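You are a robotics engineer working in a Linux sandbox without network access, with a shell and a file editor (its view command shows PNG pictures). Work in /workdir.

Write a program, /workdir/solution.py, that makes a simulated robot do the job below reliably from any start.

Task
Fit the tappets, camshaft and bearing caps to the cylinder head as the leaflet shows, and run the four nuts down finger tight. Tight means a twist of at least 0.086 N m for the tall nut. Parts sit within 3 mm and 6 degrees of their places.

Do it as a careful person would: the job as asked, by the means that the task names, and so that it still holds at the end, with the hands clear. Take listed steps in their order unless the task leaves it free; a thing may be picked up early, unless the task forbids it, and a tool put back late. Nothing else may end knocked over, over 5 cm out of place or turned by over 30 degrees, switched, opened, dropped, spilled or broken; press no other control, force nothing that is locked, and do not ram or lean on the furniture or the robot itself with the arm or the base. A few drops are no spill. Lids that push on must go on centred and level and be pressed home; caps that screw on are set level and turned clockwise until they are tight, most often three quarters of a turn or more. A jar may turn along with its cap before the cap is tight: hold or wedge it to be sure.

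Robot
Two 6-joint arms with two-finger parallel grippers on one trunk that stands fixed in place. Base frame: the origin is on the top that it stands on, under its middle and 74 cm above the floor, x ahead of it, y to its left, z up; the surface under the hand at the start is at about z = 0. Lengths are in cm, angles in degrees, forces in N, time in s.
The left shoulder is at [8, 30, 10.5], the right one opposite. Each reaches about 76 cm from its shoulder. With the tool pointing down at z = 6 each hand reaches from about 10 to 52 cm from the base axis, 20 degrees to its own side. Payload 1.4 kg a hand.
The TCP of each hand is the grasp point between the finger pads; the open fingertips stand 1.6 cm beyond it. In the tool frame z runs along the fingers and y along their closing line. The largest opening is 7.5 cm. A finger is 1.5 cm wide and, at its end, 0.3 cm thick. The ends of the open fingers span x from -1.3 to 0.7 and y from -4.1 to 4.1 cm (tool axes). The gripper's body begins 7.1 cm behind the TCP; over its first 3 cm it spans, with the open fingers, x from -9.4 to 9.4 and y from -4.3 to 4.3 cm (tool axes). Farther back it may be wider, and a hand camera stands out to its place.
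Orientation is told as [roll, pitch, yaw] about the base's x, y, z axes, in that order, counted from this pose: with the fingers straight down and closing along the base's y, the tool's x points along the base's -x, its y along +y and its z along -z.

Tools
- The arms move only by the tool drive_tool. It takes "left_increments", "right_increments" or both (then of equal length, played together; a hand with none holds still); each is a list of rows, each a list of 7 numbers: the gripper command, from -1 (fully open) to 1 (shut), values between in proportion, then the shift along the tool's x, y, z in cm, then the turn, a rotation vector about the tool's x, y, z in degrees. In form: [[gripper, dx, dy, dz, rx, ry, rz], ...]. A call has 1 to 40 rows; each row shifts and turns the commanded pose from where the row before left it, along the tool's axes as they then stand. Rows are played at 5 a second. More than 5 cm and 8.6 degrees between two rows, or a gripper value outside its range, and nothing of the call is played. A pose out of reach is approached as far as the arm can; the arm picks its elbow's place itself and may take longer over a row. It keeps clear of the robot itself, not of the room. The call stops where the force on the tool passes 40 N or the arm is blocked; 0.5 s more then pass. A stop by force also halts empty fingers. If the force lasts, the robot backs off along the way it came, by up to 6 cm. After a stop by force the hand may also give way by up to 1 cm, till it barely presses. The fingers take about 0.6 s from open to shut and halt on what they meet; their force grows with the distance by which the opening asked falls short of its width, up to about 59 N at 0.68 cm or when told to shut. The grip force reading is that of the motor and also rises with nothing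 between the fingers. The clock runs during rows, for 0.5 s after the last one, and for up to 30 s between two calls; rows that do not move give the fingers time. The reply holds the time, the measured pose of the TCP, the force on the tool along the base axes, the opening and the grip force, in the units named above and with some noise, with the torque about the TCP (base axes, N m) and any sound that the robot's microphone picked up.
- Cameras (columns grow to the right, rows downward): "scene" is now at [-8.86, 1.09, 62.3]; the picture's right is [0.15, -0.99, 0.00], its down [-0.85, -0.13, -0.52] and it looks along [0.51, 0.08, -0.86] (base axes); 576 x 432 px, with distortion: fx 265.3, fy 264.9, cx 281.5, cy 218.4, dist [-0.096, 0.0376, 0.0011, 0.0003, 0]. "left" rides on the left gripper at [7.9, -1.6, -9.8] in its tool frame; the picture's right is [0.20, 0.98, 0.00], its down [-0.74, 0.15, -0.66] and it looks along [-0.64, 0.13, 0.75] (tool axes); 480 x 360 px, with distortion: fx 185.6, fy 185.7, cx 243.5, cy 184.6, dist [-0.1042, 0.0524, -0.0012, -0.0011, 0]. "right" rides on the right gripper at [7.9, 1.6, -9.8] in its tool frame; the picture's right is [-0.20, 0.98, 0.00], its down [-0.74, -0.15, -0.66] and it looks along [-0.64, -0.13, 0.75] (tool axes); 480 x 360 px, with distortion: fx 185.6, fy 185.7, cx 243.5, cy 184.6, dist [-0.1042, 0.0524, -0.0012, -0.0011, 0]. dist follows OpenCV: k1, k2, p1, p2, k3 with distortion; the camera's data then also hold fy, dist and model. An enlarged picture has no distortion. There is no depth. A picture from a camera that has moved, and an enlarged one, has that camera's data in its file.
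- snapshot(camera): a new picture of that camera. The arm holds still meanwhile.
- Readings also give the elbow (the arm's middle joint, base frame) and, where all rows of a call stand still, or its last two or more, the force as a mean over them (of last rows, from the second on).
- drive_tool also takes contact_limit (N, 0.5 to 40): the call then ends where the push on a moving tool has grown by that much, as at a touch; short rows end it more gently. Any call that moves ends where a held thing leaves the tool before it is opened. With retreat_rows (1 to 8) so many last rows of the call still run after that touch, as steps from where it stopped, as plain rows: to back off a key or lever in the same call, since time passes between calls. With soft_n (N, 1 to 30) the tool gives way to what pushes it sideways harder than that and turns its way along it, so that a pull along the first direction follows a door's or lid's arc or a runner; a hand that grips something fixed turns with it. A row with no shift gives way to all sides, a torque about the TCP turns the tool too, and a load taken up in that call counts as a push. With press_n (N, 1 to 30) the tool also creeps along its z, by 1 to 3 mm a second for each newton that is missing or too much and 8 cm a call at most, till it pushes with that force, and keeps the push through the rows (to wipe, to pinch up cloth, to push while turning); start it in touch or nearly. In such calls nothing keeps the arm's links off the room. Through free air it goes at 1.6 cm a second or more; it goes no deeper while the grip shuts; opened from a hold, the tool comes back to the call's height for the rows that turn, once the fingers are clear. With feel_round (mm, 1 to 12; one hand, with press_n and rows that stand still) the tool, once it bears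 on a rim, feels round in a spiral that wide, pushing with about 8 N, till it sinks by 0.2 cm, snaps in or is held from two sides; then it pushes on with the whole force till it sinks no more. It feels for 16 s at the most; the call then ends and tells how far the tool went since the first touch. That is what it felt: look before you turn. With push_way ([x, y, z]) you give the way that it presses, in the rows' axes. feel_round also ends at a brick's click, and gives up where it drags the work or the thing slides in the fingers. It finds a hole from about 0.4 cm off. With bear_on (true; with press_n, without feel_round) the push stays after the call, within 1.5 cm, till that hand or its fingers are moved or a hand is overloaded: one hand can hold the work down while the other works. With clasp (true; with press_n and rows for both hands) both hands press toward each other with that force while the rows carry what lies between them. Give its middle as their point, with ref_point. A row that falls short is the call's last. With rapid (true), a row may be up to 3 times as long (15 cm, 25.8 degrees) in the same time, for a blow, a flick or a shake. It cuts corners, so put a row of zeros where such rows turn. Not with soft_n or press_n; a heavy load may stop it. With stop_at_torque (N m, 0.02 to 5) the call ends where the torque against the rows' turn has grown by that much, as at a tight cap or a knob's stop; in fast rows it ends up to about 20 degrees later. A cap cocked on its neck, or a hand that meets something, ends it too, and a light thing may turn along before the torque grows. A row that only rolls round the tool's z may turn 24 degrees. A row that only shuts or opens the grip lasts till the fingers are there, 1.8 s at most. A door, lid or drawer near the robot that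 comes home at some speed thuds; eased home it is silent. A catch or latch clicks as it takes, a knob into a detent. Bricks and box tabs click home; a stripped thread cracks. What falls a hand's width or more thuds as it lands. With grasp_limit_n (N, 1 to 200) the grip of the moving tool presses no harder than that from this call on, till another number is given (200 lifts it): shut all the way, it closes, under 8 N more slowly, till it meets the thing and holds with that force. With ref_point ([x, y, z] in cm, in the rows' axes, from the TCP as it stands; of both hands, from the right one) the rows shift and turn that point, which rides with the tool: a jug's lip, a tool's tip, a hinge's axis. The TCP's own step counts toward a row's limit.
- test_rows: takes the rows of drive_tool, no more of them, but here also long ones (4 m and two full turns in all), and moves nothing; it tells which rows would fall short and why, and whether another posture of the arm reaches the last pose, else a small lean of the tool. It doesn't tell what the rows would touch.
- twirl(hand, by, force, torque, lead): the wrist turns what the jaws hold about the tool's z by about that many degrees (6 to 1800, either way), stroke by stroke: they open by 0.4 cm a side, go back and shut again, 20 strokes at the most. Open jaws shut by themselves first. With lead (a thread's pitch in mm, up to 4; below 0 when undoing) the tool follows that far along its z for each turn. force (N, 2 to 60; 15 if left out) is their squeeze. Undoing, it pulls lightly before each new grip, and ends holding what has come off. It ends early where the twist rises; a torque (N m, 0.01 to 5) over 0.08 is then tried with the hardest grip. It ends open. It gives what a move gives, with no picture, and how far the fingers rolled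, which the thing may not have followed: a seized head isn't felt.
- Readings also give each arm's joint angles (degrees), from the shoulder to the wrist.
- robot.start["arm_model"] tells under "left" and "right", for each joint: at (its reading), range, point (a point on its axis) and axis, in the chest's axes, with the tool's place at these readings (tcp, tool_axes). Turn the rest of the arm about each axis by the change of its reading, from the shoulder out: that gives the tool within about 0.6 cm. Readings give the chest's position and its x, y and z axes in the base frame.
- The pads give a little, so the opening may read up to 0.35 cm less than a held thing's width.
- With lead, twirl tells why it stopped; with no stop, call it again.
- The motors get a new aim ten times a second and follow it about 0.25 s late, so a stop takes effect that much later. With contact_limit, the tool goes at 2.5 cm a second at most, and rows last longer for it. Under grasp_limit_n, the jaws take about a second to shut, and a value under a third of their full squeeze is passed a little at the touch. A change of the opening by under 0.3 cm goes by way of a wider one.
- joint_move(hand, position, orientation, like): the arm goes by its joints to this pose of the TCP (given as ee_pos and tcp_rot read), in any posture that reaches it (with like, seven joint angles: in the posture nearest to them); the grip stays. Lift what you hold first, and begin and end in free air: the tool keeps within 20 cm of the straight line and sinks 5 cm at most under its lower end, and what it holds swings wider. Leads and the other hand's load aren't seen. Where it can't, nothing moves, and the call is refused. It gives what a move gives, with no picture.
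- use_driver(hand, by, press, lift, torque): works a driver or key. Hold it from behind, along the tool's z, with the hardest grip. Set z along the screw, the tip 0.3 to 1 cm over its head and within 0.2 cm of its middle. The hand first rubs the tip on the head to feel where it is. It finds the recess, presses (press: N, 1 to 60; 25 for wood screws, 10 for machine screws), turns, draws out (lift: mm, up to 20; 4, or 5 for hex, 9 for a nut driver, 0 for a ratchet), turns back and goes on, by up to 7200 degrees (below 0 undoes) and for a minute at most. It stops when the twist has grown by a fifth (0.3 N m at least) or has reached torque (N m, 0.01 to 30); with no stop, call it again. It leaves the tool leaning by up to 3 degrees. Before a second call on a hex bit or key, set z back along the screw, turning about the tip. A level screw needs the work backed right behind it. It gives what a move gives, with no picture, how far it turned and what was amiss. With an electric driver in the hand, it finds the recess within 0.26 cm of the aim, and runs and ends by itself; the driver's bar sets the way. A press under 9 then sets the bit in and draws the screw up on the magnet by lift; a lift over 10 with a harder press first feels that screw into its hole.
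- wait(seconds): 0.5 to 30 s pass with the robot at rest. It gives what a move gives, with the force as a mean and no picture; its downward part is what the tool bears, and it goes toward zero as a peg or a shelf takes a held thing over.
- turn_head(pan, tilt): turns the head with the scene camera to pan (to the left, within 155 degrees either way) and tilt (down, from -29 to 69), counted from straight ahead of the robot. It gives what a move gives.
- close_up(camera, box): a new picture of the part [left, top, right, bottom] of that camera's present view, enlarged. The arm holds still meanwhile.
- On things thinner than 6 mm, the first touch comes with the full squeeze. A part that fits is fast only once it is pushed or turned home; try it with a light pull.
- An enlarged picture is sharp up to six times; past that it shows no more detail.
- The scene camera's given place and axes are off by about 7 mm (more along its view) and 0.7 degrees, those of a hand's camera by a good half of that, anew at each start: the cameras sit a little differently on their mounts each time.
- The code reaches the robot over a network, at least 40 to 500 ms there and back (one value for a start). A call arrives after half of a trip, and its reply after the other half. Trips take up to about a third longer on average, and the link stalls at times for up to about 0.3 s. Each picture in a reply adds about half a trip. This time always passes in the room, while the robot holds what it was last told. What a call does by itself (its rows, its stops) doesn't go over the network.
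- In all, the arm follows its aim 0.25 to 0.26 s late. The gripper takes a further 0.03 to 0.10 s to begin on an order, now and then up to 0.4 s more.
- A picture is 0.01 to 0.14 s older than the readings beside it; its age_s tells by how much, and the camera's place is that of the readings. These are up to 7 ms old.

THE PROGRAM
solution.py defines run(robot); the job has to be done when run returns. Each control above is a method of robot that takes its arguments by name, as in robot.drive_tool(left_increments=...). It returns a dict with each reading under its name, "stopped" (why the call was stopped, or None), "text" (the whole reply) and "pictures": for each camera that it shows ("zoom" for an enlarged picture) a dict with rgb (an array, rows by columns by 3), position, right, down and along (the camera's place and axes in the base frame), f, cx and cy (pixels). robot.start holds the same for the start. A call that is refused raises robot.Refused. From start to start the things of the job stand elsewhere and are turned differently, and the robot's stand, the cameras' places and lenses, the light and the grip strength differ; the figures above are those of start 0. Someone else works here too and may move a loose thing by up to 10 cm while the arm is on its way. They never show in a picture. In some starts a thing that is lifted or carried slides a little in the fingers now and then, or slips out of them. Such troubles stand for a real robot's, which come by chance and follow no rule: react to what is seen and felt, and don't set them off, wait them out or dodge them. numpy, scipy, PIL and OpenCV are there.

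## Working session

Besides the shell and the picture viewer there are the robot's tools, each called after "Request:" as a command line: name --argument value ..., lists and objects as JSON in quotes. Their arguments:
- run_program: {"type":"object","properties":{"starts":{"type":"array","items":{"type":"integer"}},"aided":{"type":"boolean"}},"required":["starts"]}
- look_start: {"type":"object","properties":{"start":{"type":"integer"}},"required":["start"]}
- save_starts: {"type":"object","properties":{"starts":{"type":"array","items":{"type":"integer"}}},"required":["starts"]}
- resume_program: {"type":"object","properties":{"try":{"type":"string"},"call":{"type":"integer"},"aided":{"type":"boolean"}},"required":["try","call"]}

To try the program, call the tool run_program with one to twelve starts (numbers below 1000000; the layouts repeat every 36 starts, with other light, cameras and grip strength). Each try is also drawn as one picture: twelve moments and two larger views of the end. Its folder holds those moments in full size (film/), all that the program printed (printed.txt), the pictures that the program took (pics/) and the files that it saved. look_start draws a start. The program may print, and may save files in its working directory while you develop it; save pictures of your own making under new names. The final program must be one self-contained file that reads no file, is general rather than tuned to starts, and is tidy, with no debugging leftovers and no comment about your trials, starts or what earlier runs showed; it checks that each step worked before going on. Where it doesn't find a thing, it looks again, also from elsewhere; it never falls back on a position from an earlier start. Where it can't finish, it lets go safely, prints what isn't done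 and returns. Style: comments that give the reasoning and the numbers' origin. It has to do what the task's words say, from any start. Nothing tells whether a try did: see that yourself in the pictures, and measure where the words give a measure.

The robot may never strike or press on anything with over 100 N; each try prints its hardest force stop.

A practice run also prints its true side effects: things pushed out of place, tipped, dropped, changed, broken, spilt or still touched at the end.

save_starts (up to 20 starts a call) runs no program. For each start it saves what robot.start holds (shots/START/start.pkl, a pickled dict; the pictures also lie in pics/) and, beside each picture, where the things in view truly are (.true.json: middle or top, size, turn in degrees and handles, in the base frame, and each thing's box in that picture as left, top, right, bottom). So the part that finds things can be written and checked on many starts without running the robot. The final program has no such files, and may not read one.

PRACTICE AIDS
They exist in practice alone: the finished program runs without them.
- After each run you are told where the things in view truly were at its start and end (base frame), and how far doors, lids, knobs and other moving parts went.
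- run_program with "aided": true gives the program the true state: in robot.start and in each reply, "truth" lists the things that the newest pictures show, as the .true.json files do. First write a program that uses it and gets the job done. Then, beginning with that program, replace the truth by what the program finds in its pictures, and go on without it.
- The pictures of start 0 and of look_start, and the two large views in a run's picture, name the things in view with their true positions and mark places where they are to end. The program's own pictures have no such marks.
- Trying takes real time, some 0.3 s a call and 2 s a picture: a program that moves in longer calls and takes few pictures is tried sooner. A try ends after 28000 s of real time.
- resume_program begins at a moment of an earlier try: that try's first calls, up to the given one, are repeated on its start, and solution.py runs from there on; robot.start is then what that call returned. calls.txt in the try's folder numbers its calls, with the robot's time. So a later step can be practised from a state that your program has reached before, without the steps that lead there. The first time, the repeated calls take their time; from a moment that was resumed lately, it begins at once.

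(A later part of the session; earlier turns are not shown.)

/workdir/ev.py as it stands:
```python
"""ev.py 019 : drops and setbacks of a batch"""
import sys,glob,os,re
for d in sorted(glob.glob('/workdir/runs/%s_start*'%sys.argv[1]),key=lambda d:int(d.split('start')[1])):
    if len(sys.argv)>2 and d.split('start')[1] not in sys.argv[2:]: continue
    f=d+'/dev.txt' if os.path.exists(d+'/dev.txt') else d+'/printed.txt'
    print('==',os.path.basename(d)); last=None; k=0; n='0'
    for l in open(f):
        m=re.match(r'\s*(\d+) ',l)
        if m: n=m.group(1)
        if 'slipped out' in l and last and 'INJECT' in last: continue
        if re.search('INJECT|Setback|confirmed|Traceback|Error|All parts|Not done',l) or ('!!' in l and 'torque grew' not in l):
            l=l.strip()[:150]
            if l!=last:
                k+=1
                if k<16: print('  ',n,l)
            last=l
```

Request:
run_program --starts '[37,50,45,39,43,44]' --aided true

```text
start 37: the program ran to its end; ended at 1914 s after 988 calls; force stops 0; side effects: none; picture: runs/027_start37/film.png
truly, at the start (base frame, cm): small black tappet middle [51.3, -20.8, 1.3], turned 50.0 degrees; large bright tappet middle [43.7, -16.5, 1.3], turned -149.0 degrees; small black tappet middle [44.3, 27.4, 1.3], turned -135.0 degrees; bearing cap middle [39.9, 39.3, 0.9], turned -166.0 degrees; bearing cap middle [13.8, -11.6, 0.9], turned 13.0 degrees; camshaft middle [44.0, 0.7, 3.7], turned -90.0 degrees; tall nut middle [32.0, 31.9, 0.7], turned -92.0 degrees; tall nut middle [15.6, 22.6, 0.7], turned 96.0 degrees; tall nut middle [19.4, -9.1, 0.7], turned 158.0 degrees; tall nut middle [14.3, -20.1, 0.7], turned 30.0 degrees; leaflet middle [63.3, 4.2, 13.3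], turned -93.0 degrees
truly, at the end (base frame, cm): small black tappet middle [31.0, -9.3, 7.3], turned 81.0 degrees; large bright tappet middle [31.0, -2.1, 7.3], turned 21.0 degrees; large bright tappet middle [31.0, 2.7, 7.3], turned 14.0 degrees; small black tappet middle [31.0, 9.9, 7.3], turned 168.0 degrees; bearing cap middle [62.5, 30.7, 1.1], turned -37.0 degrees; bearing cap middle [7.9, -7.9, 0.9], turned 19.0 degrees; camshaft middle [31.0, 1.7, 10.0], turned -90.0 degrees; tall nut middle [32.0, 31.9, 0.7], turned -92.0 degrees; tall nut middle [15.6, 22.6, 0.7], turned 96.0 degrees; tall nut middle [19.4, -9.1, 0.7], turned 158.0 degrees; tall nut middle [14.3, -20.1, 0.7], turned 30.0 degrees
Not done: the cap at -6.0 cm is not fitted; the cap at 6.0 cm is not fitted; the nut at -2.8, -6.0 cm is not fitted; the nut at -2.8, 6.0 cm is not fitted; the nut at 2.8, -6.0 cm is not fitted; the n
real 2706 cpu 721

start 50: the program ran to its end; ended at 1196 s after 1025 calls; force stops 0; side effects: none; picture: runs/027_start50/film.png
truly, at the start (base frame, cm): small black tappet middle [17.3, -49.1, 1.3], turned 6.0 degrees; large bright tappet middle [32.9, -52.7, 1.3], turned -14.0 degrees; large bright tappet middle [28.2, 26.1, 1.3], turned 57.0 degrees; small black tappet middle [0.5, 14.4, 1.3], turned -112.0 degrees; bearing cap middle [25.6, 15.0, 0.9], turned 114.0 degrees; bearing cap middle [25.1, -38.0, 0.9], turned -58.0 degrees; camshaft middle [34.0, -14.3, 3.7], turned -90.0 degrees; tall nut middle [40.0, 7.0, 0.7], turned 58.0 degrees; tall nut middle [32.4, 2.9, 0.7], turned 64.0 degrees; tall nut middle [6.8, -12.3, 0.7], turned -83.0 degrees; tall nut middle [37.5, -39.1, 0.7], turned 135.0 degrees; leaflet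 middle [55.9, -15.4, 13.3], turned -93.0 degrees
truly, at the end (base frame, cm): small black tappet middle [21.0, -24.3, 7.3], turned 51.0 degrees; large bright tappet middle [21.0, -17.1, 7.3], turned 77.0 degrees; large bright tappet middle [21.0, -12.3, 7.3], turned -20.0 degrees; small black tappet middle [21.0, -5.1, 7.3], turned 69.0 degrees; bearing cap middle [21.0, -8.8, 10.9], turned 90.0 degrees; bearing cap middle [21.0, -20.7, 10.9], turned 91.0 degrees; camshaft middle [21.0, -13.3, 10.0], turned -90.0 degrees; tall nut middle [23.8, -8.7, 13.3], turned 30.0 degrees; tall nut middle [18.2, -20.7, 13.3], turned 150.0 degrees; tall nut middle [18.2, -8.7, 13.3], turned -90.0 degrees; tall nut middle [23.8, -20.7, 13.3], turned 150.0 degrees; leaflet middle [55.9, -15.4, 13.3], turned -93.0 degrees
All parts are fitted and the four nuts are tight.
real 1606 cpu 117

start 45: the program ran to its end; ended at 963 s after 754 calls; force stops 0; side effects: none; picture: runs/027_start45/film.png
truly, at the start (base frame, cm): small black tappet middle [31.4, -27.2, 1.3], turned -60.0 degrees; large bright tappet middle [39.0, -25.4, 1.3], turned -49.0 degrees; large bright tappet middle [54.0, 32.7, 1.3], turned -159.0 degrees; small black tappet middle [3.5, 11.1, 1.3], turned 136.0 degrees; bearing cap middle [26.9, 30.8, 0.9], turned -5.0 degrees; bearing cap middle [12.5, -13.0, 0.9], turned 130.0 degrees; camshaft middle [39.0, 0.7, 3.7], turned -90.0 degrees; tall nut middle [14.4, 12.2, 0.7], turned -68.0 degrees; tall nut middle [26.7, 23.0, 0.7], turned -17.0 degrees; tall nut middle [46.3, -18.9, 0.7], turned 148.0 degrees; tall nut middle [21.5, -32.5, 0.7], turned 54.0 degrees; leaflet middle [60.1, -6.7, 13.3], turned -93.0 degrees
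truly, at the end (base frame, cm): small black tappet middle [26.0, -9.3, 7.3], turned -15.0 degrees; large bright tappet middle [26.0, 2.7, 7.3], turned 68.0 degrees; large bright tappet middle [26.0, -2.1, 7.3], turned 143.0 degrees; small black tappet middle [26.0, 9.9, 7.3], turned 165.0 degrees; bearing cap middle [26.0, 6.3, 10.9], turned -90.0 degrees; bearing cap middle [26.0, -5.7, 10.9], turned 90.0 degrees; camshaft middle [26.0, 1.7, 10.0], turned -90.0 degrees; tall nut middle [28.8, -5.7, 13.3], turned -90.0 degrees; tall nut middle [23.2, 6.3, 13.3], turned -30.0 degrees; tall nut middle [28.8, 6.3, 13.3], turned 30.0 degrees; tall nut middle [23.2, -5.7, 13.3], turned -151.0 degrees
All parts are fitted and the four nuts are tight.
real 1494 cpu 292

start 39: the program ran to its end; ended at 1071 s after 867 calls; force stops 0; side effects: none; picture: runs/027_start39/film.png
truly, at the start (base frame, cm): small black tappet middle [49.2, -42.4, 1.3], turned 32.0 degrees; large bright tappet middle [22.8, -50.8, 1.3], turned 135.0 degrees; large bright tappet middle [33.7, 21.4, 1.3], turned 65.0 degrees; small black tappet middle [49.1, -3.1, 1.3], turned 45.0 degrees; bearing cap middle [12.3, 16.1, 0.9], turned -74.0 degrees; bearing cap middle [17.3, -28.6, 0.9], turned -162.0 degrees; camshaft middle [37.4, 2.9, 2.3], turned 100.0 degrees; tall nut middle [48.2, 25.5, 0.7], turned -119.0 degrees; tall nut middle [49.7, 19.5, 0.7], turned -5.0 degrees; tall nut middle [37.2, -40.8, 0.7], turned 35.0 degrees; tall nut middle [39.0, -35.2, 0.7], turned -171.0 degrees; leaflet middle [64.8, -3.9, 13.3], turned -84.0 degrees
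truly, at the end (base frame, cm): 
All parts are fitted and the four nuts are tight.
real 1527 cpu 209

start 43: the program ran to its end; ended at 821 s after 340 calls; force stops 0; side effects: none; picture: runs/027_start43/film.png
truly, at the start (base frame, cm): small black tappet middle [38.9, -40.2, 1.3], turned -37.0 degrees; large bright tappet middle [35.1, -24.4, 1.3], turned 15.0 degrees; large bright tappet middle [19.2, 15.9, 1.3], turned 176.0 degrees; small black tappet middle [48.1, 22.3, 1.3], turned 109.0 degrees; bearing cap middle [54.1, 28.5, 0.9], turned 174.0 degrees; bearing cap middle [15.0, -17.8, 0.9], turned 5.0 degrees; camshaft middle [44.0, -4.3, 3.7], turned -90.0 degrees; tall nut middle [42.5, 15.3, 0.7], turned 47.0 degrees; tall nut middle [41.8, 21.8, 0.7], turned -129.0 degrees; tall nut middle [42.6, -32.6, 0.7], turned 38.0 degrees; tall nut middle [45.4, -24.2, 0.7], turned -165.0 degrees; leaflet middle [65.5, -14.8, 13.3], turned -86.0 degrees
truly, at the end (base frame, cm): small black tappet middle [38.9, -40.2, 1.3], turned -37.0 degrees; large bright tappet middle [39.3, -11.5, 1.4], turned 156.0 degrees; large bright tappet middle [19.2, 15.9, 1.3], turned 176.0 degrees; small black tappet middle [48.1, 22.3, 1.3], turned 109.0 degrees; bearing cap middle [54.1, 28.5, 0.9], turned 174.0 degrees; bearing cap middle [15.0, -17.8, 0.9], turned 5.0 degrees; camshaft middle [44.0, -4.4, 3.7], turned -90.0 degrees; tall nut middle [42.5, 15.3, 0.7], turned 47.0 degrees; tall nut middle [41.8, 21.8, 0.7], turned -129.0 degrees; tall nut middle [42.6, -32.6, 0.7], turned 38.0 degrees; tall nut middle [45.4, -24.2, 0.7], turned -165.0 degrees; leaflet middle [65.5, -14.8, 13.3], turned -86.0 degrees
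Not done: the large tappet at -2.4 cm is not fitted; the large tappet at 2.4 cm is not fitted; the small tappet at -9.6 cm is not fitted; the small tappet at 9.6 cm is not fitted; the camshaft is not 
real 1123 cpu 315

start 44: the program ran to its end; ended at 705 s after 618 calls; force stops 0; side effects: none; picture: runs/027_start44/film.png
truly, at the start (base frame, cm): small black tappet middle [31.6, -41.2, 1.3], turned 9.0 degrees; large bright tappet middle [50.6, -7.4, 1.3], turned -22.0 degrees; large bright tappet middle [20.2, 14.4, 1.3], turned 108.0 degrees; small black tappet middle [49.0, 20.4, 1.3], turned -173.0 degrees; bearing cap middle [40.7, 25.6, 0.9], turned -64.0 degrees; bearing cap middle [40.6, -22.5, 0.9], turned -77.0 degrees; camshaft middle [44.0, -4.3, 3.7], turned -90.0 degrees; tall nut middle [44.4, 33.0, 0.7], turned 53.0 degrees; tall nut middle [43.8, 10.8, 0.7], turned -88.0 degrees; tall nut middle [38.5, -34.4, 0.7], turned -178.0 degrees; tall nut middle [56.1, -28.7, 0.7], turned 171.0 degrees; leaflet middle [64.3, -3.1, 13.3], turned -89.0 degrees
truly, at the end (base frame, cm): small black tappet middle [31.0, -14.3, 7.3], turned 84.0 degrees; large bright tappet middle [31.0, -7.1, 7.3], turned -7.0 degrees; large bright tappet middle [31.0, -2.3, 7.3], turned 93.0 degrees; small black tappet middle [31.0, 4.9, 7.3], turned 156.0 degrees; bearing cap middle [31.1, 1.3, 10.9], turned -90.0 degrees; bearing cap middle [31.0, -10.7, 10.9], turned -90.0 degrees; camshaft middle [31.0, -3.3, 10.0], turned -90.0 degrees; tall nut middle [28.2, 1.3, 13.3], turned -30.0 degrees; tall nut middle [33.8, 1.3, 13.2], turned -92.0 degrees; tall nut middle [28.2, -10.7, 13.3], turned -90.0 degrees; tall nut middle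 [33.8, -10.7, 13.3], turned -150.0 degrees
All parts are fitted and the four nuts are tight.
real 1103 cpu 141
```

```bash
cd /workdir; sed -i 's/if k<16/if k<(60 if len(sys.argv)>2 else 16)/' ev.py; python3 ev.py 027 37 43; python3 ev.py 027 50 45 39 44
```

```text
== 027_start37
   95 INJECT drop large tappet at [40.16 -6.70 17.34] row 3.7 of 12.2
   177 Setback: a large tappet is not where it should be.
   207 207 t416 confirmed [39.32 -1.21  1.40] 89.99 [('large b', [39.4, -1.2, 1.4], -15.0, 91)]
   262 Setback: the large tappet slipped out of the fingers.
   349 INJECT drop large tappet at [ 38.55  25.38  12.59] row 7.7 of 19.1
   522 INJECT drop small tappet at [ 37.44  15.68  12.20] row 3.6 of 7.3
   609 INJECT drop camshaft at [31.20 -0.02 15.27] row 7.8 of 7.9
   637 637 t1244 confirmed [ 30.99   1.22   9.92] 22.93 [('camshaf', [31.0, 1.6, 10.0], -90.0, 23)]
   639 Setback: the camshaft does not sit in its place.
   688 Setback: a cap is not where it should be.
   714 INJECT drop cap at [ 32.24  13.11  16.15] row 8.6 of 12.3
   792 Setback: no hand can stand the cap up.
   811 811 t1535 confirmed [ 62.51  30.49   0.34] 89.71 [('bearing', [62.5, 30.7, 1.1], -37.0, 90)]
   813 Setback: no hand can stand the cap up.
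   833 833 t1583 confirmed [ 62.50  30.54   0.41] 89.86 [('bearing', [62.5, 30.7, 1.1], -37.0, 90)]
   835 Setback: no hand can stand the cap up.
   856 856 t1641 confirmed [ 62.56  30.53   0.30] 89.84 [('bearing', [62.5, 30.7, 1.1], -37.0, 90)]
   858 Setback: no hand can stand the cap up.
   880 880 t1695 confirmed [ 62.64  30.38   0.29] 90.23 [('bearing', [62.5, 30.7, 1.1], -37.0, 90)]
   882 Setback: no hand can stand the cap up.
   912 912 t1762 confirmed [ 62.63  30.46   0.23] 89.71 [('bearing', [62.5, 30.7, 1.1], -37.0, 90)]
   914 Setback: no hand can stand the cap up.
   952 952 t1840 confirmed [ 62.70  30.58   0.36] 89.64 [('bearing', [62.5, 30.7, 1.1], -37.0, 90)]
   954 Setback: no hand can stand the cap up.
   986 986 t1908 confirmed [ 62.49  30.50   0.36] 90.06 [('bearing', [62.5, 30.7, 1.1], -37.0, 90)]
   988 Setback: no hand can stand the cap up.
   988 Not done: the cap at -6.0 cm is not fitted; the cap at 6.0 cm is not fitted; the nut at -2.8, -6.0 cm is not fitted; the nut at -2.8, 6.0 cm is not fi
== 027_start43
   95 INJECT drop large tappet at [36.64 -9.11 14.52] row 4.6 of 9.3
   173 173 !! ['stopped in row 6 (right hand): the held thing left the tool; the commanded pose is now the measured one']
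   173 Setback: a part slipped out of the fingers.
   208 208 t420 confirmed [38.57 -8.68  4.85] 127.63 []
   219 Setback: the fingers did not get the large tappet.
   284 Setback: a large tappet is not where it should be.
   312 312 t731 confirmed [32.77 -7.61  8.33] 144.90 []
   323 Setback: the fingers did not get the large tappet.
   336 Setback: a large tappet is not where it should be.
   336 Not done: the large tappet at -2.4 cm is not fitted; the large tappet at 2.4 cm is not fitted; the small tappet at -9.6 cm is not fitted; the small ta
== 027_start39
   118 118 !! ['heard: thud']
   118 INJECT drop large tappet at [ 37.59   1.58  15.43] row 6.0 of 13.7
   230 230 !! ['heard: thud']
   230 INJECT drop small tappet at [49.15 -9.47 26.06] row 5.4 of 16.4
   256 256 t329 confirmed [ 51.60  12.90   0.50] 88.70 [('small b', [51.7, 13.0, 1.2], -108.0, 90)]
   400 INJECT drop cap at [ 30.22 -23.31  16.48] row 7.4 of 9.6
   513 INJECT drop cap at [ 23.92 -45.76   4.68] row 5.3 of 5.8
   571 INJECT drop nut at [ 34.26 -24.37  14.73] row 3.4 of 7.2
   658 658 !! ['heard: thud']
   658 INJECT drop nut at [ 33.35 -20.58  17.31] row 6.7 of 7.5
   865 All parts are fitted and the four nuts are tight.
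== 027_start44
   201 INJECT drop camshaft at [34.13 -5.02 18.87] row 5.5 of 8.2
   227 Setback: a camshaft is not where it should be.
   250 250 t280 confirmed [42.66 -5.13  3.98] 162.01 [('camshaf', [42.7, -4.7, 4.3], -80.0, 162)]
   272 Setback: a camshaft is not where it should be.
   304 304 t371 confirmed [ 36.56  37.97   1.63] 168.40 [('camshaf', [36.4, 37.8, 2.0], 14.0, 170)]
   370 INJECT drop cap at [ 38.03 -18.97  11.77] row 1.4 of 7.7
   428 INJECT drop cap at [ 33.62 -14.14  17.91] row 5.0 of 10.4
   522 INJECT drop nut at [ 27.91 -10.97  17.08] row 10.8 of 11.1
   543 543 t628 confirmed [ 28.19 -10.62  13.17] 0.11 [('tall nu', [28.2, -10.7, 13.3], -90.0, 0)]
   616 All parts are fitted and the four nuts are tight.
== 027_start45
   89 INJECT drop large tappet at [25.89 -2.61 11.97] row 10.8 of 11.5
   123 123 t181 confirmed [26.07 -2.32  8.01] 49.09 [('large b', [25.9, -2.4, 8.1], 46.0, 49)]
   134 Setback: the fingers did not get the large tappet.
   146 Setback: a large tappet is not where it should be.
   176 176 t305 confirmed [26.11 -2.47  8.16] 42.27 [('large b', [25.9, -2.4, 8.1], 52.0, 42)]
   251 INJECT drop large tappet at [25.77 -1.78 15.39] row 6.8 of 9.8
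   283 283 t456 confirmed [26.31 -5.29 10.62] 37.12 [('large b', [26.1, -5.3, 10.7], 170.0, 140)]
   290 Setback: the large tappet lies another way up.
   584 INJECT drop nut at [29.01 -6.22 17.12] row 7.3 of 7.9
   647 INJECT drop nut at [23.04 -6.34 17.04] row 10.1 of 10.4
   669 669 t877 confirmed [25.78 -5.30 12.48] 0.30 [('tall nu', [25.7, -5.3, 12.5], -12.0, 180)]
   714 INJECT drop nut at [ 24.27 -27.95   8.74] row 3.5 of 19.5
   752 All parts are fitted and the four nuts are tight.
== 027_start50
   546 INJECT drop small tappet at [11.47 -0.89 12.15] row 5.3 of 9.6
   668 INJECT drop cap at [ 25.21 -22.18  16.75] row 6.1 of 8.1
   813 813 !! ['heard: thud']
   813 INJECT drop nut at [28.26 -0.63 12.96] row 1.9 of 6.1
   924 924 !! ['heard: thud']
   924 INJECT drop nut at [ 28.01 -22.91  16.82] row 4.8 of 9.6
   1023 All parts are fitted and the four nuts are tight.
```

```bash
cd /workdir && cat build.sh && wc -l src/* && ls
```

```text
#!/bin/bash
# build.sh dev [extra files] | final
cd /workdir
if [ "$1" = final ]; then cat src/*.py | grep -v '  # dev$' > solution.py; else shift; cat src/*.py devtail.py "$@" > solution.py; fi
python3 -m py_compile solution.py && wc -l solution.py
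   169 src/a_geom.py
   276 src/b_vision.py
   357 src/c_models.py
   103 src/d_chain.py
   350 src/e_arm.py
   121 src/f_eyes.py
   229 src/g_cell.py
   289 src/h_find.py
   156 src/i_plan.py
   256 src/j_job.py
   114 src/k_nuts.py
   195 src/l_seek.py
   150 src/m_run.py
  2765 total
__pycache__
ba0.py
build.sh
cal0.py
conv.py
cs0.py
dev.py
devrec.py
devtail.py
e1.py
e10.py
e11.py
e12.py
e13.py
e2.py
e3.py
e4.py
e5.py
e6.py
e7.py
e8.py
e9.py
ed.py
ev.py
explib.py
fing0.py
fing1.py
fing2.py
fric0.py
headfit.py
hf2.py
inj.py
inj2.py
kin0.py
mont.py
p1.py
parfit.py
pics
refl.py
replay.py
rl.py
runs
shots
showfits.py
solution.py
src
src_019
src_020
src_022
src_023
st.py
start0
states
stt.py
t0.py
t1.py
t10.py
t11.py
t12.py
t13.py
t14.py
t15.py
t16.py
t17.py
t18.py
t19.py
t2.py
t20.py
t21.py
t22.py
t23.py
t24.py
t25.py
t26.py
t27.py
t28.py
t29.py
t3.py
t30.py
t31.py
t32.py
t33.py
t34.py
t35.py
t36.py
t37.py
t38.py
t39.py
t4.py
t40.py
t41.py
t42.py
t43.py
t44.py
t45.py
t46.py
t47.py
t48.py
t49.py
t5.py
t50.py
t51.py
t52.py
t53.py
t54.py
t55.py
t56.py
t57.py
t58.py
t59.py
t6.py
t7.py
t8.py
t9.py
v
```

```bash
cd /workdir && cat src/a_geom.py src/b_vision.py
```

```text
"""Fits the valve gear to the cylinder head in the leaflet's order: large tappets, small tappets, camshaft, caps, nuts.

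The arms' readings are off by millimetres and degrees, and the parts go in with less than a millimetre to spare. So
each thing has a model whose edges are fitted to pictures, the joints' errors are first solved from views of the head,
and before a part goes in, that part and its seat are seen in the same hand camera, where the remaining errors cancel.
Each step is checked by sight. After a setback the hands are emptied, lost parts looked for, and the step redone.

Lengths are in cm, angles in degrees unless told otherwise, forces in N.
"""
import copy
import itertools
import re

import cv2
import numpy as np
from scipy.ndimage import grey_dilation
from scipy.optimize import linear_sum_assignment
from scipy.spatial import ConvexHull
from scipy.spatial.transform import Rotation

X, Y, Z = np.eye(3)


# ---------------------------------------------------------------- poses (4 x 4, cm)

def unit(v):
    v = np.asarray(v, float)
    return v / np.maximum(np.linalg.norm(v, axis=-1, keepdims=True), 1e-12)


def turn(vector):
    """Rotation matrix of a rotation vector in radians."""
    return cv2.Rodrigues(np.asarray(vector, float))[0]


def turn_of(R):
    return Rotation.from_matrix(R).as_rotvec()


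def about(axis, degrees):
    return turn(unit(axis) * np.radians(degrees))


def pose(p=(0, 0, 0), R=None):
    T = np.eye(4)
    T[:3, 3] = p
    if R is not None:
        T[:3, :3] = R
    return T


def flat_pose(x, y, z, yaw):
    return pose((x, y, z), about(Z, yaw))


def up(T, height):
    return pose(height * Z) @ T


def inv(T):
    return pose(-T[:3, :3].T @ T[:3, 3], T[:3, :3].T)


def apply(T, points):
    return np.asarray(points, float) @ T[:3, :3].T + T[:3, 3]


def nudge(T, d):
    """T shifted by d[:3] and turned by d[3:], both in its own axes."""
    return T @ pose(d[:3], turn(d[3:]))


def gap(A, B):
    """The nudge that takes A to B."""
    D = inv(A) @ B
    return np.r_[D[:3, 3], turn_of(D[:3, :3])]


def angle_between(a, b):
    return float(np.degrees(np.arccos(np.clip(unit(a) @ unit(b), -1, 1))))


def yaw_of(v):
    return float(np.degrees(np.arctan2(v[1], v[0])))


def wrap(angle, period=360.0):
    return (angle + period / 2) % period - period / 2


def prior_of(shift, degrees):
    """Information matrix of a pose known to so many cm and degrees (each one number or three)."""
    sd = np.r_[np.ones(3) * shift, np.ones(3) * np.radians(degrees)]
    return np.diag(1 / sd ** 2)


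def adjoint(T):
    """Takes a nudge in the axes of T to the same nudge in the axes that T is given in."""
    A = np.zeros((6, 6))
    A[:3, :3] = A[3:, 3:] = T[:3, :3]
    A[:3, 3:] = np.cross(T[:3, 3], T[:3, :3].T).T
    return A


def prior_at(T, shift, degrees, point=(0, 0, 0)):
    """A prior for nudges of T, told for one of the model's points and in the axes that T is given in."""
    A = adjoint(pose(-T[:3, :3] @ point, T[:3, :3]))
    return A.T @ prior_of(shift, degrees) @ A


# ---------------------------------------------------------------- convex solids

class Solid:
    """A convex body as the planes that bound it; it hides edges and stands in the hand's way."""

    def __init__(self, corners, planes=None):
        self.corners = np.asarray(corners, float)
        if planes is None:
            planes = np.unique(np.round(ConvexHull(self.corners).equations, 4), axis=0)
        self.planes = planes
        self.middle = self.corners.mean(0)
        self.radius = np.linalg.norm(self.corners - self.middle, axis=1).max()

    def moved(self, T):
        normals = self.planes[:, :3] @ T[:3, :3].T
        return Solid(apply(T, self.corners), np.c_[normals, self.planes[:, 3] - normals @ T[:3, 3]])

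    def distance(self, points):
        """Lower bound of the distance of points, below 0 inside."""
        return (points @ self.planes[:, :3].T + self.planes[:, 3]).max(-1)

    def hides(self, eye, points, grow=0.0):
        """Which of the points lie behind the solid, seen from the eye."""
        rate = (points - eye) @ self.planes[:, :3].T
        room = grow - (self.planes[:, :3] @ eye + self.planes[:, 3])
        t = room / np.where(np.abs(rate) < 1e-9, 1e-9, rate)
        enter = np.where(rate < -1e-9, t, -np.inf).max(1)
        leave = np.where(rate >= -1e-9, t, np.inf).min(1)
        return (enter < leave) & (enter < 1) & (leave > 0)


def box(xs, ys, zs):
    return Solid(list(itertools.product(xs, ys, zs)))


def ring_points(centre, radius, n, axis=Z, phase=0.0):
    u = X if abs(axis[0]) < 0.5 else Y
    a = phase + np.arange(n) * 2 * np.pi / n
    return np.asarray(centre, float) + radius * (np.outer(np.cos(a), u) + np.outer(np.sin(a), np.cross(axis, u)))


def drum(a, b, radius, n=16):
    axis = unit(np.subtract(b, a))
    return Solid(np.r_[ring_points(a, radius, n, axis), ring_points(b, radius, n, axis)])


def moved(solids, T):
    return [s.moved(T) for s in solids]


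def corners_of(solids):
    return np.concatenate([s.corners for s in solids])


def in_sight(eye, points, solids, grow=0.0):
    seen = np.ones(len(points), bool)
    for solid in solids:
        seen[seen] = ~solid.hides(eye, points[seen], grow)
    return seen


# ---------------------------------------------------------------- pictures and edge fitting

class View:
    """An undistorted picture. `read` is the camera's pose as the robot tells it."""

    def __init__(self, picture):
        self.rgb = np.asarray(picture["rgb"], np.float32)
        self.f, self.c = float(picture["f"]), np.array([picture["cx"], picture["cy"]], float)
        self.c -= 0.5  # cx and cy count from the corner of the first pixel
        if "dist" in picture:
            lens = np.array([[self.f, 0, self.c[0]], [0, picture["fy"], self.c[1]], [0, 0, 1]])
            ideal = np.array([[self.f, 0, self.c[0]], [0, self.f, self.c[1]], [0, 0, 1]])
            self.rgb = cv2.undistort(self.rgb, lens, np.asarray(picture["dist"], float), None, ideal)
        axes = np.array([picture["right"], picture["down"], picture["along"]], float).T
        self.read = pose(picture["position"], Rotation.from_matrix(axes).as_matrix())
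        self.size = np.array(self.rgb.shape[1::-1])
        self._soft = {}

    def soft(self, sigma):
        if sigma not in self._soft:
            self._soft[sigma] = cv2.GaussianBlur(self.rgb, (0, 0), sigma)
        return self._soft[sigma]

    def pixel(self, points):
        """Pixels of points in the camera's axes."""
        return self.c + self.f * points[..., :2] / np.maximum(points[..., 2:], 1e-3)

    def ray(self, pixels):
        pixels = np.asarray(pixels, float)
        return np.concatenate([(pixels - self.c) / self.f, np.ones(pixels.shape[:-1] + (1,))], -1)

    def inside(self, pixels, border=0):
        return ((pixels >= border) & (pixels <= self.size - 1 - border)).all(-1)

    def colours(self, pixels, sigma=0.7):
        flat = pixels.reshape(-1, pixels.shape[-2], 2).astype(np.float32)
        got = cv2.remap(self.soft(sigma), flat, None, cv2.INTER_LINEAR, borderMode=cv2.BORDER_REPLICATE)
        return got.reshape(pixels.shape[:-1] + (3,))


# What is expected across an edge, as weights on the relative change of red, green and blue toward
# its inner side. Relative changes are the same under any brightness and colour cast.
ANY = np.zeros(3)
BRIGHT = np.ones(3) / 3
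DARK = -BRIGHT
RED = np.array([0.6, -0.6, 0.0])
BRASS = np.array([0.7, 0.0, -0.7])
NOT_GREEN = np.array([1.0, -1.6, 0.6])


class Edges:
    """Sample points on the edges of a model: place, direction, inner side and expected change."""

    def __init__(self):
        self.parts = []

    def add(self, points, tangents, inner, kind):
        self.parts.append(np.hstack(np.broadcast_arrays(points, tangents, inner, kind)))

    def line(self, a, b, inner, kind, step):
        a, b = np.asarray(a, float), np.asarray(b, float)
        n = max(1, int(np.linalg.norm(b - a) / step))
        self.add(a + np.outer((np.arange(n) + 0.5) / n, b - a), unit(b - a), inner, kind)

    def circle(self, centre, radius, kind, n, axis=Z, keep=None):
        """`keep` picks samples by their outward direction."""
        out = ring_points((0, 0, 0), 1.0, n, axis, 0.1)
        if keep is not None:
            out = out[keep(out)]
        self.add(np.asarray(centre) + radius * out, np.cross(axis, out), -out, kind)

    def flanks(self, a, b, radius, eye, kind, step):
        """The two outlines of a cylinder from a to b."""
        a, b = np.asarray(a, float), np.asarray(b, float)
        axis = unit(b - a)
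        toward = (eye - a) - axis * ((eye - a) @ axis)
        cos = min(radius / max(np.linalg.norm(toward), 1e-6), 1.0)
        for side in (-1, 1):
            out = cos * unit(toward) + side * np.sqrt(1 - cos ** 2) * np.cross(axis, unit(toward))
            self.line(a + radius * out, b + radius * out, -out, kind, step)

    def prism(self, outline, z0, z1, eye, outer, crease, step, trim=0.08):
        """An upright prism over a counter-clockwise outline: `outer` on its contour, `crease` inside it."""
        corners = np.c_[np.asarray(outline, float), np.zeros(len(outline))]
        along = unit(np.roll(corners, -1, 0) - corners)
        out = np.cross(along, Z)
        seen = ((eye - corners) * out).sum(1) > 0
        for i, a in enumerate(corners):
            a0, b0 = a + trim * along[i], corners[(i + 1) % len(corners)] - trim * along[i]
            for z, face_seen, inward in ((z1, eye[2] > z1, -Z), (z0, eye[2] < z0, Z)):
                if face_seen != seen[i]:
                    self.line(a0 + z * Z, b0 + z * Z, -out[i] if face_seen else inward, outer, step)
                elif face_seen and crease is not None:
                    self.line(a0 + z * Z, b0 + z * Z, -out[i], crease, step)
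            if seen[i] != seen[i - 1] and z1 - z0 > 4 * trim:
                self.line(a + (z0 + trim) * Z, a + (z1 - trim) * Z, along[i] if seen[i] else -along[i - 1], outer, step)

    def drop(self, unwanted):
        self.parts = [part[~unwanted(part[:, :3])] for part in self.parts]

    def arrays(self):
        return np.hsplit(np.concatenate(self.parts), 4)


class Sampled:
    """The edge samples of a model that a view shows, for the model at T in the camera's axes."""

    def __init__(self, view, model, T, screens):
        eye = inv(T)[:3, 3]
        points, tangents, inner, kinds = model.edges(eye).arrays()
        q = apply(T, points)
        keep = (q[:, 2] > 2) & view.inside(view.pixel(q), 3)
        # A sample lies on its own body, so that body is shrunk a little; other things are grown.
        for solid in model.solids:
            keep[keep] = ~solid.hides(eye, points[keep], -0.06)
        for solid in screens:
            keep[keep] = ~solid.hides(np.zeros(3), q[keep], 0.1)
        self.points, self.kinds, q = points[keep], kinds[keep], q[keep]
        self.pixels = view.pixel(q)
        self.along = unit(view.pixel(q + 0.01 * tangents[keep] @ T[:3, :3].T) - self.pixels)
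        across = self.along[:, ::-1] * [1, -1]
        inward = view.pixel(q + 0.01 * inner[keep] @ T[:3, :3].T) - self.pixels
        self.normals = across * np.where((across * inward).sum(1) < 0, -1, 1)[:, None]
        # How far each sample moves across its edge, in pixels, for a nudge of the model.
        g = view.f / q[:, 2:] * np.c_[self.normals, -(self.normals * q[:, :2]).sum(1) / q[:, 2]] @ T[:3, :3]
        self.jacobian = np.c_[g, np.cross(self.points, g)]


def strength(change, kinds):
    """0 to 1: how well relative colour changes match what is expected; 4 % a pixel counts half."""
    signed = np.maximum((change * kinds).sum(-1), 0)
    s = np.where(np.abs(kinds).sum(-1) > 0, signed, np.sqrt((change ** 2).mean(-1)))
    return s / (s + 0.04)


def find_edges(view, s, reach):
    """For each sample the offset across its edge (px) of the likeliest edge within reach, and its strength."""
    step = max(0.5, reach / 10)
    sigma = 0.7 if step < 0.8 else 1.2 if step < 1.6 else 2.0
    offsets = np.arange(-np.ceil(reach / step) - 4, np.ceil(reach / step) + 5) * step
    grid = s.pixels[:, None] + offsets[None, :, None] * s.normals[:, None]
    colour = sum(view.colours(grid + k * s.along[:, None], sigma) for k in (-1.2, 0, 1.2)) / 3
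    # Dividing by a wide mean, not by the pixel itself, keeps the edge from creeping to its dark side.
    level = cv2.blur(colour, (9, 1), borderType=cv2.BORDER_REPLICATE) + 20
    slope = np.gradient(colour, step, axis=1)
    match = strength(slope / level * (sigma / 0.7) ** 0.5, s.kinds[:, None])
    peak = np.zeros_like(match, bool)
    peak[:, 3:-3] = (match[:, 3:-3] >= match[:, 2:-4]) & (match[:, 3:-3] > match[:, 4:-2])
    merit = np.where(peak, match ** 2 * np.exp(-2 * (offsets / reach) ** 2), 0)
    rows, best = np.arange(len(merit)), merit.argmax(1).clip(3, len(offsets) - 4)
    found = np.where(merit[rows, best] > 0, match[rows, best], 0)
    # The place itself is the peak of the plain slope, taken along the colour change that was found.
    plain = (slope * unit(slope[rows, best])[:, None]).sum(-1)
    for _ in range(2):
        best += np.stack([plain[rows, best + k] for k in (-1, 0, 1)]).argmax(0) - 1
    a, b, c = (plain[rows, best + k] for k in (-1, 0, 1))
    return offsets[best] + step * np.clip(0.5 * (a - c) / np.minimum(a - 2 * b + c, -1e-6), -0.5, 0.5), found


class Fit:
    """A model's pose T in the camera's axes, with what the picture alone tells of it (info)."""

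    def __init__(self, T, info=np.zeros((6, 6)), hits=np.zeros(0), normals=np.zeros((0, 2))):
        self.T, self.info, self.count = T, info, len(hits)
        self.score = float(np.mean(hits)) if self.count else 0.0  # the share of its edges that the picture bears out
        self.merit = self.score * self.count / (self.count + 8)  # a few samples may match by chance
        # Any straight edge matches one side of a half hidden part: a new find needs 15 samples that run across that.
        self.proof = self.merit * min(1.0, np.linalg.eigvalsh(normals.T * hits @ normals)[0] / 15)

    def lead(self, other):
        """By how much it beats a fit that shows other edges. Each sample counts for what it gains over chance."""
        return ((self.score - 0.42) * self.count - (other.score - 0.42) * other.count) / max(self.count, other.count, 1)


def best_of(fits):
    return max(fits, key=lambda fit: fit.merit)


def best_first(entries):
    """Tuples in the order of their first items, which are merits."""
    return sorted(entries, key=lambda entry: -entry[0])


def fit_edges(view, model, T, prior, reach=6.0, screens=(), expected=None):
    """Pull the model onto the picture's edges, searching ever less widely.

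    The prior holds it to `expected` (T if None); screens are solids in the camera's axes that hide it.
    """
    expected = T if expected is None else expected
    reaches = [2.5, 2.5]
    while reaches[0] < reach:
        reaches.insert(0, reaches[0] * 1.5)
    for width in reaches:
        s = Sampled(view, model, T, screens)
        if len(s.points) < 8:
            return Fit(T)
        offset, found = find_edges(view, s, width)
        scale, d, pull = 0.3 * width, np.zeros(6), gap(T, expected)
        for _ in range(5):
            near = 1 / (1 + ((offset - s.jacobian @ d) / scale) ** 2)
            # Neighbouring samples share their errors, so each counts as if it were 1 px off.
            w = found ** 2 * near ** 2 / max(1.0, scale) ** 2
            info = s.jacobian.T @ (w[:, None] * s.jacobian)
            d = np.linalg.solve(info + prior, s.jacobian.T @ (w * offset) + prior @ pull)
        T = nudge(T, d)
    hits = np.clip(found / 0.5, 0, 1) * np.exp(-0.5 * ((offset - s.jacobian @ d) / 1.0) ** 2)
    return Fit(T, info, hits, s.normals)


def best_shifts(view, model, T, reach, screens=(), count=1):
    """The shifts in the picture (px), within reach, that lay the model's edges best on the picture's."""
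    s = Sampled(view, model, T, screens)
    if len(s.points) < 8:
        return [(0.0, np.zeros(2))]
    pick = slice(None, None, 1 + len(s.points) // 300)
    step = 2 if reach < 30 else 3 if reach < 70 else int(reach / 20)
    image = view.soft(0.6 * step)
    level = view.soft(4.0) + 20
    gx, gy = np.gradient(image, axis=1) / level, np.gradient(image, axis=0) / level
    axis = np.arange(-int(reach // step), int(reach // step) + 1) * step
    shifts = np.stack(np.meshgrid(axis, axis), -1).reshape(-1, 2)
    at = np.rint(s.pixels[pick][:, None] + shifts).astype(int)
    ok = view.inside(at)
    u, v = np.clip(at, 0, view.size - 1).transpose(2, 0, 1)
    n = s.normals[pick][:, None, None]
    across = gx[v, u] * n[..., 0] + gy[v, u] * n[..., 1]
    lengthwise = gy[v, u] * n[..., 0] - gx[v, u] * n[..., 1]
    aligned = (across ** 2).sum(-1) / ((across ** 2 + lengthwise ** 2).sum(-1) + 1e-9)
    score = (strength(1.5 * across, s.kinds[pick][:, None]) * aligned ** 2 * ok).mean(0)
    best = []
    for _ in range(count):
        i = score.argmax()
        best.append((float(score[i]), shifts[i].astype(float)))
        score[np.linalg.norm(shifts - shifts[i], axis=1) < 3 * step] = 0
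    return best


def swung(view, T, shift, point=(0, 0, 0)):
    """T as it would be if the camera were turned so that the model's point moves by shift pixels."""
    q = apply(T, point)
    a, b = unit(q), unit(view.ray(view.pixel(q) + shift))
    return pose(R=turn(np.cross(a, b))) @ T


def search(view, model, guesses, prior, reach, screens=(), tries=4, point=(0, 0, 0), thorough=False):
    """The best fit from any of the guessed poses (camera's axes), each moved by up to `reach` cm.

    The prior may be a function of the guess.
    """
    starts = []
    for T in guesses:
        pixels = reach * view.f / np.linalg.norm(apply(T, point))
        for score, shift in best_shifts(view, model, T, pixels, screens, 2):
            starts.append((score, swung(view, T, shift, point), T))
    fits = []
    for _, T, guess in best_first(starts)[:tries]:
        held = prior(guess) if callable(prior) else prior
        fits.append((fit_edges(view, model, T, held, 8.0, screens, guess), held, guess))
    fit, held, guess = max(fits, key=lambda entry: entry[0].merit)
    return polish(view, model, fit, held, screens, guess) if thorough else fit


def polish(view, model, fit, prior, screens, expected):
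    """Rims that lie close together can trap a fit: start it again a little nearer, farther and tilted."""
    for _ in range(2):
        middle, first = apply(fit.T, model.middle), fit
        front = middle - unit(middle)
        starts = [pose(share * middle) for share in (-0.025, 0.025)]
        starts += [pose(front, about(axis, 5)) @ pose(-front) for axis in (X, -X, Y, -Y)]
        fits = [fit_edges(view, model, start @ fit.T, prior, 3.0, screens, expected) for start in starts]
        fit = best_of([fit] + fits)
        if fit.merit < first.merit + 0.02:
            break
    return fit
```

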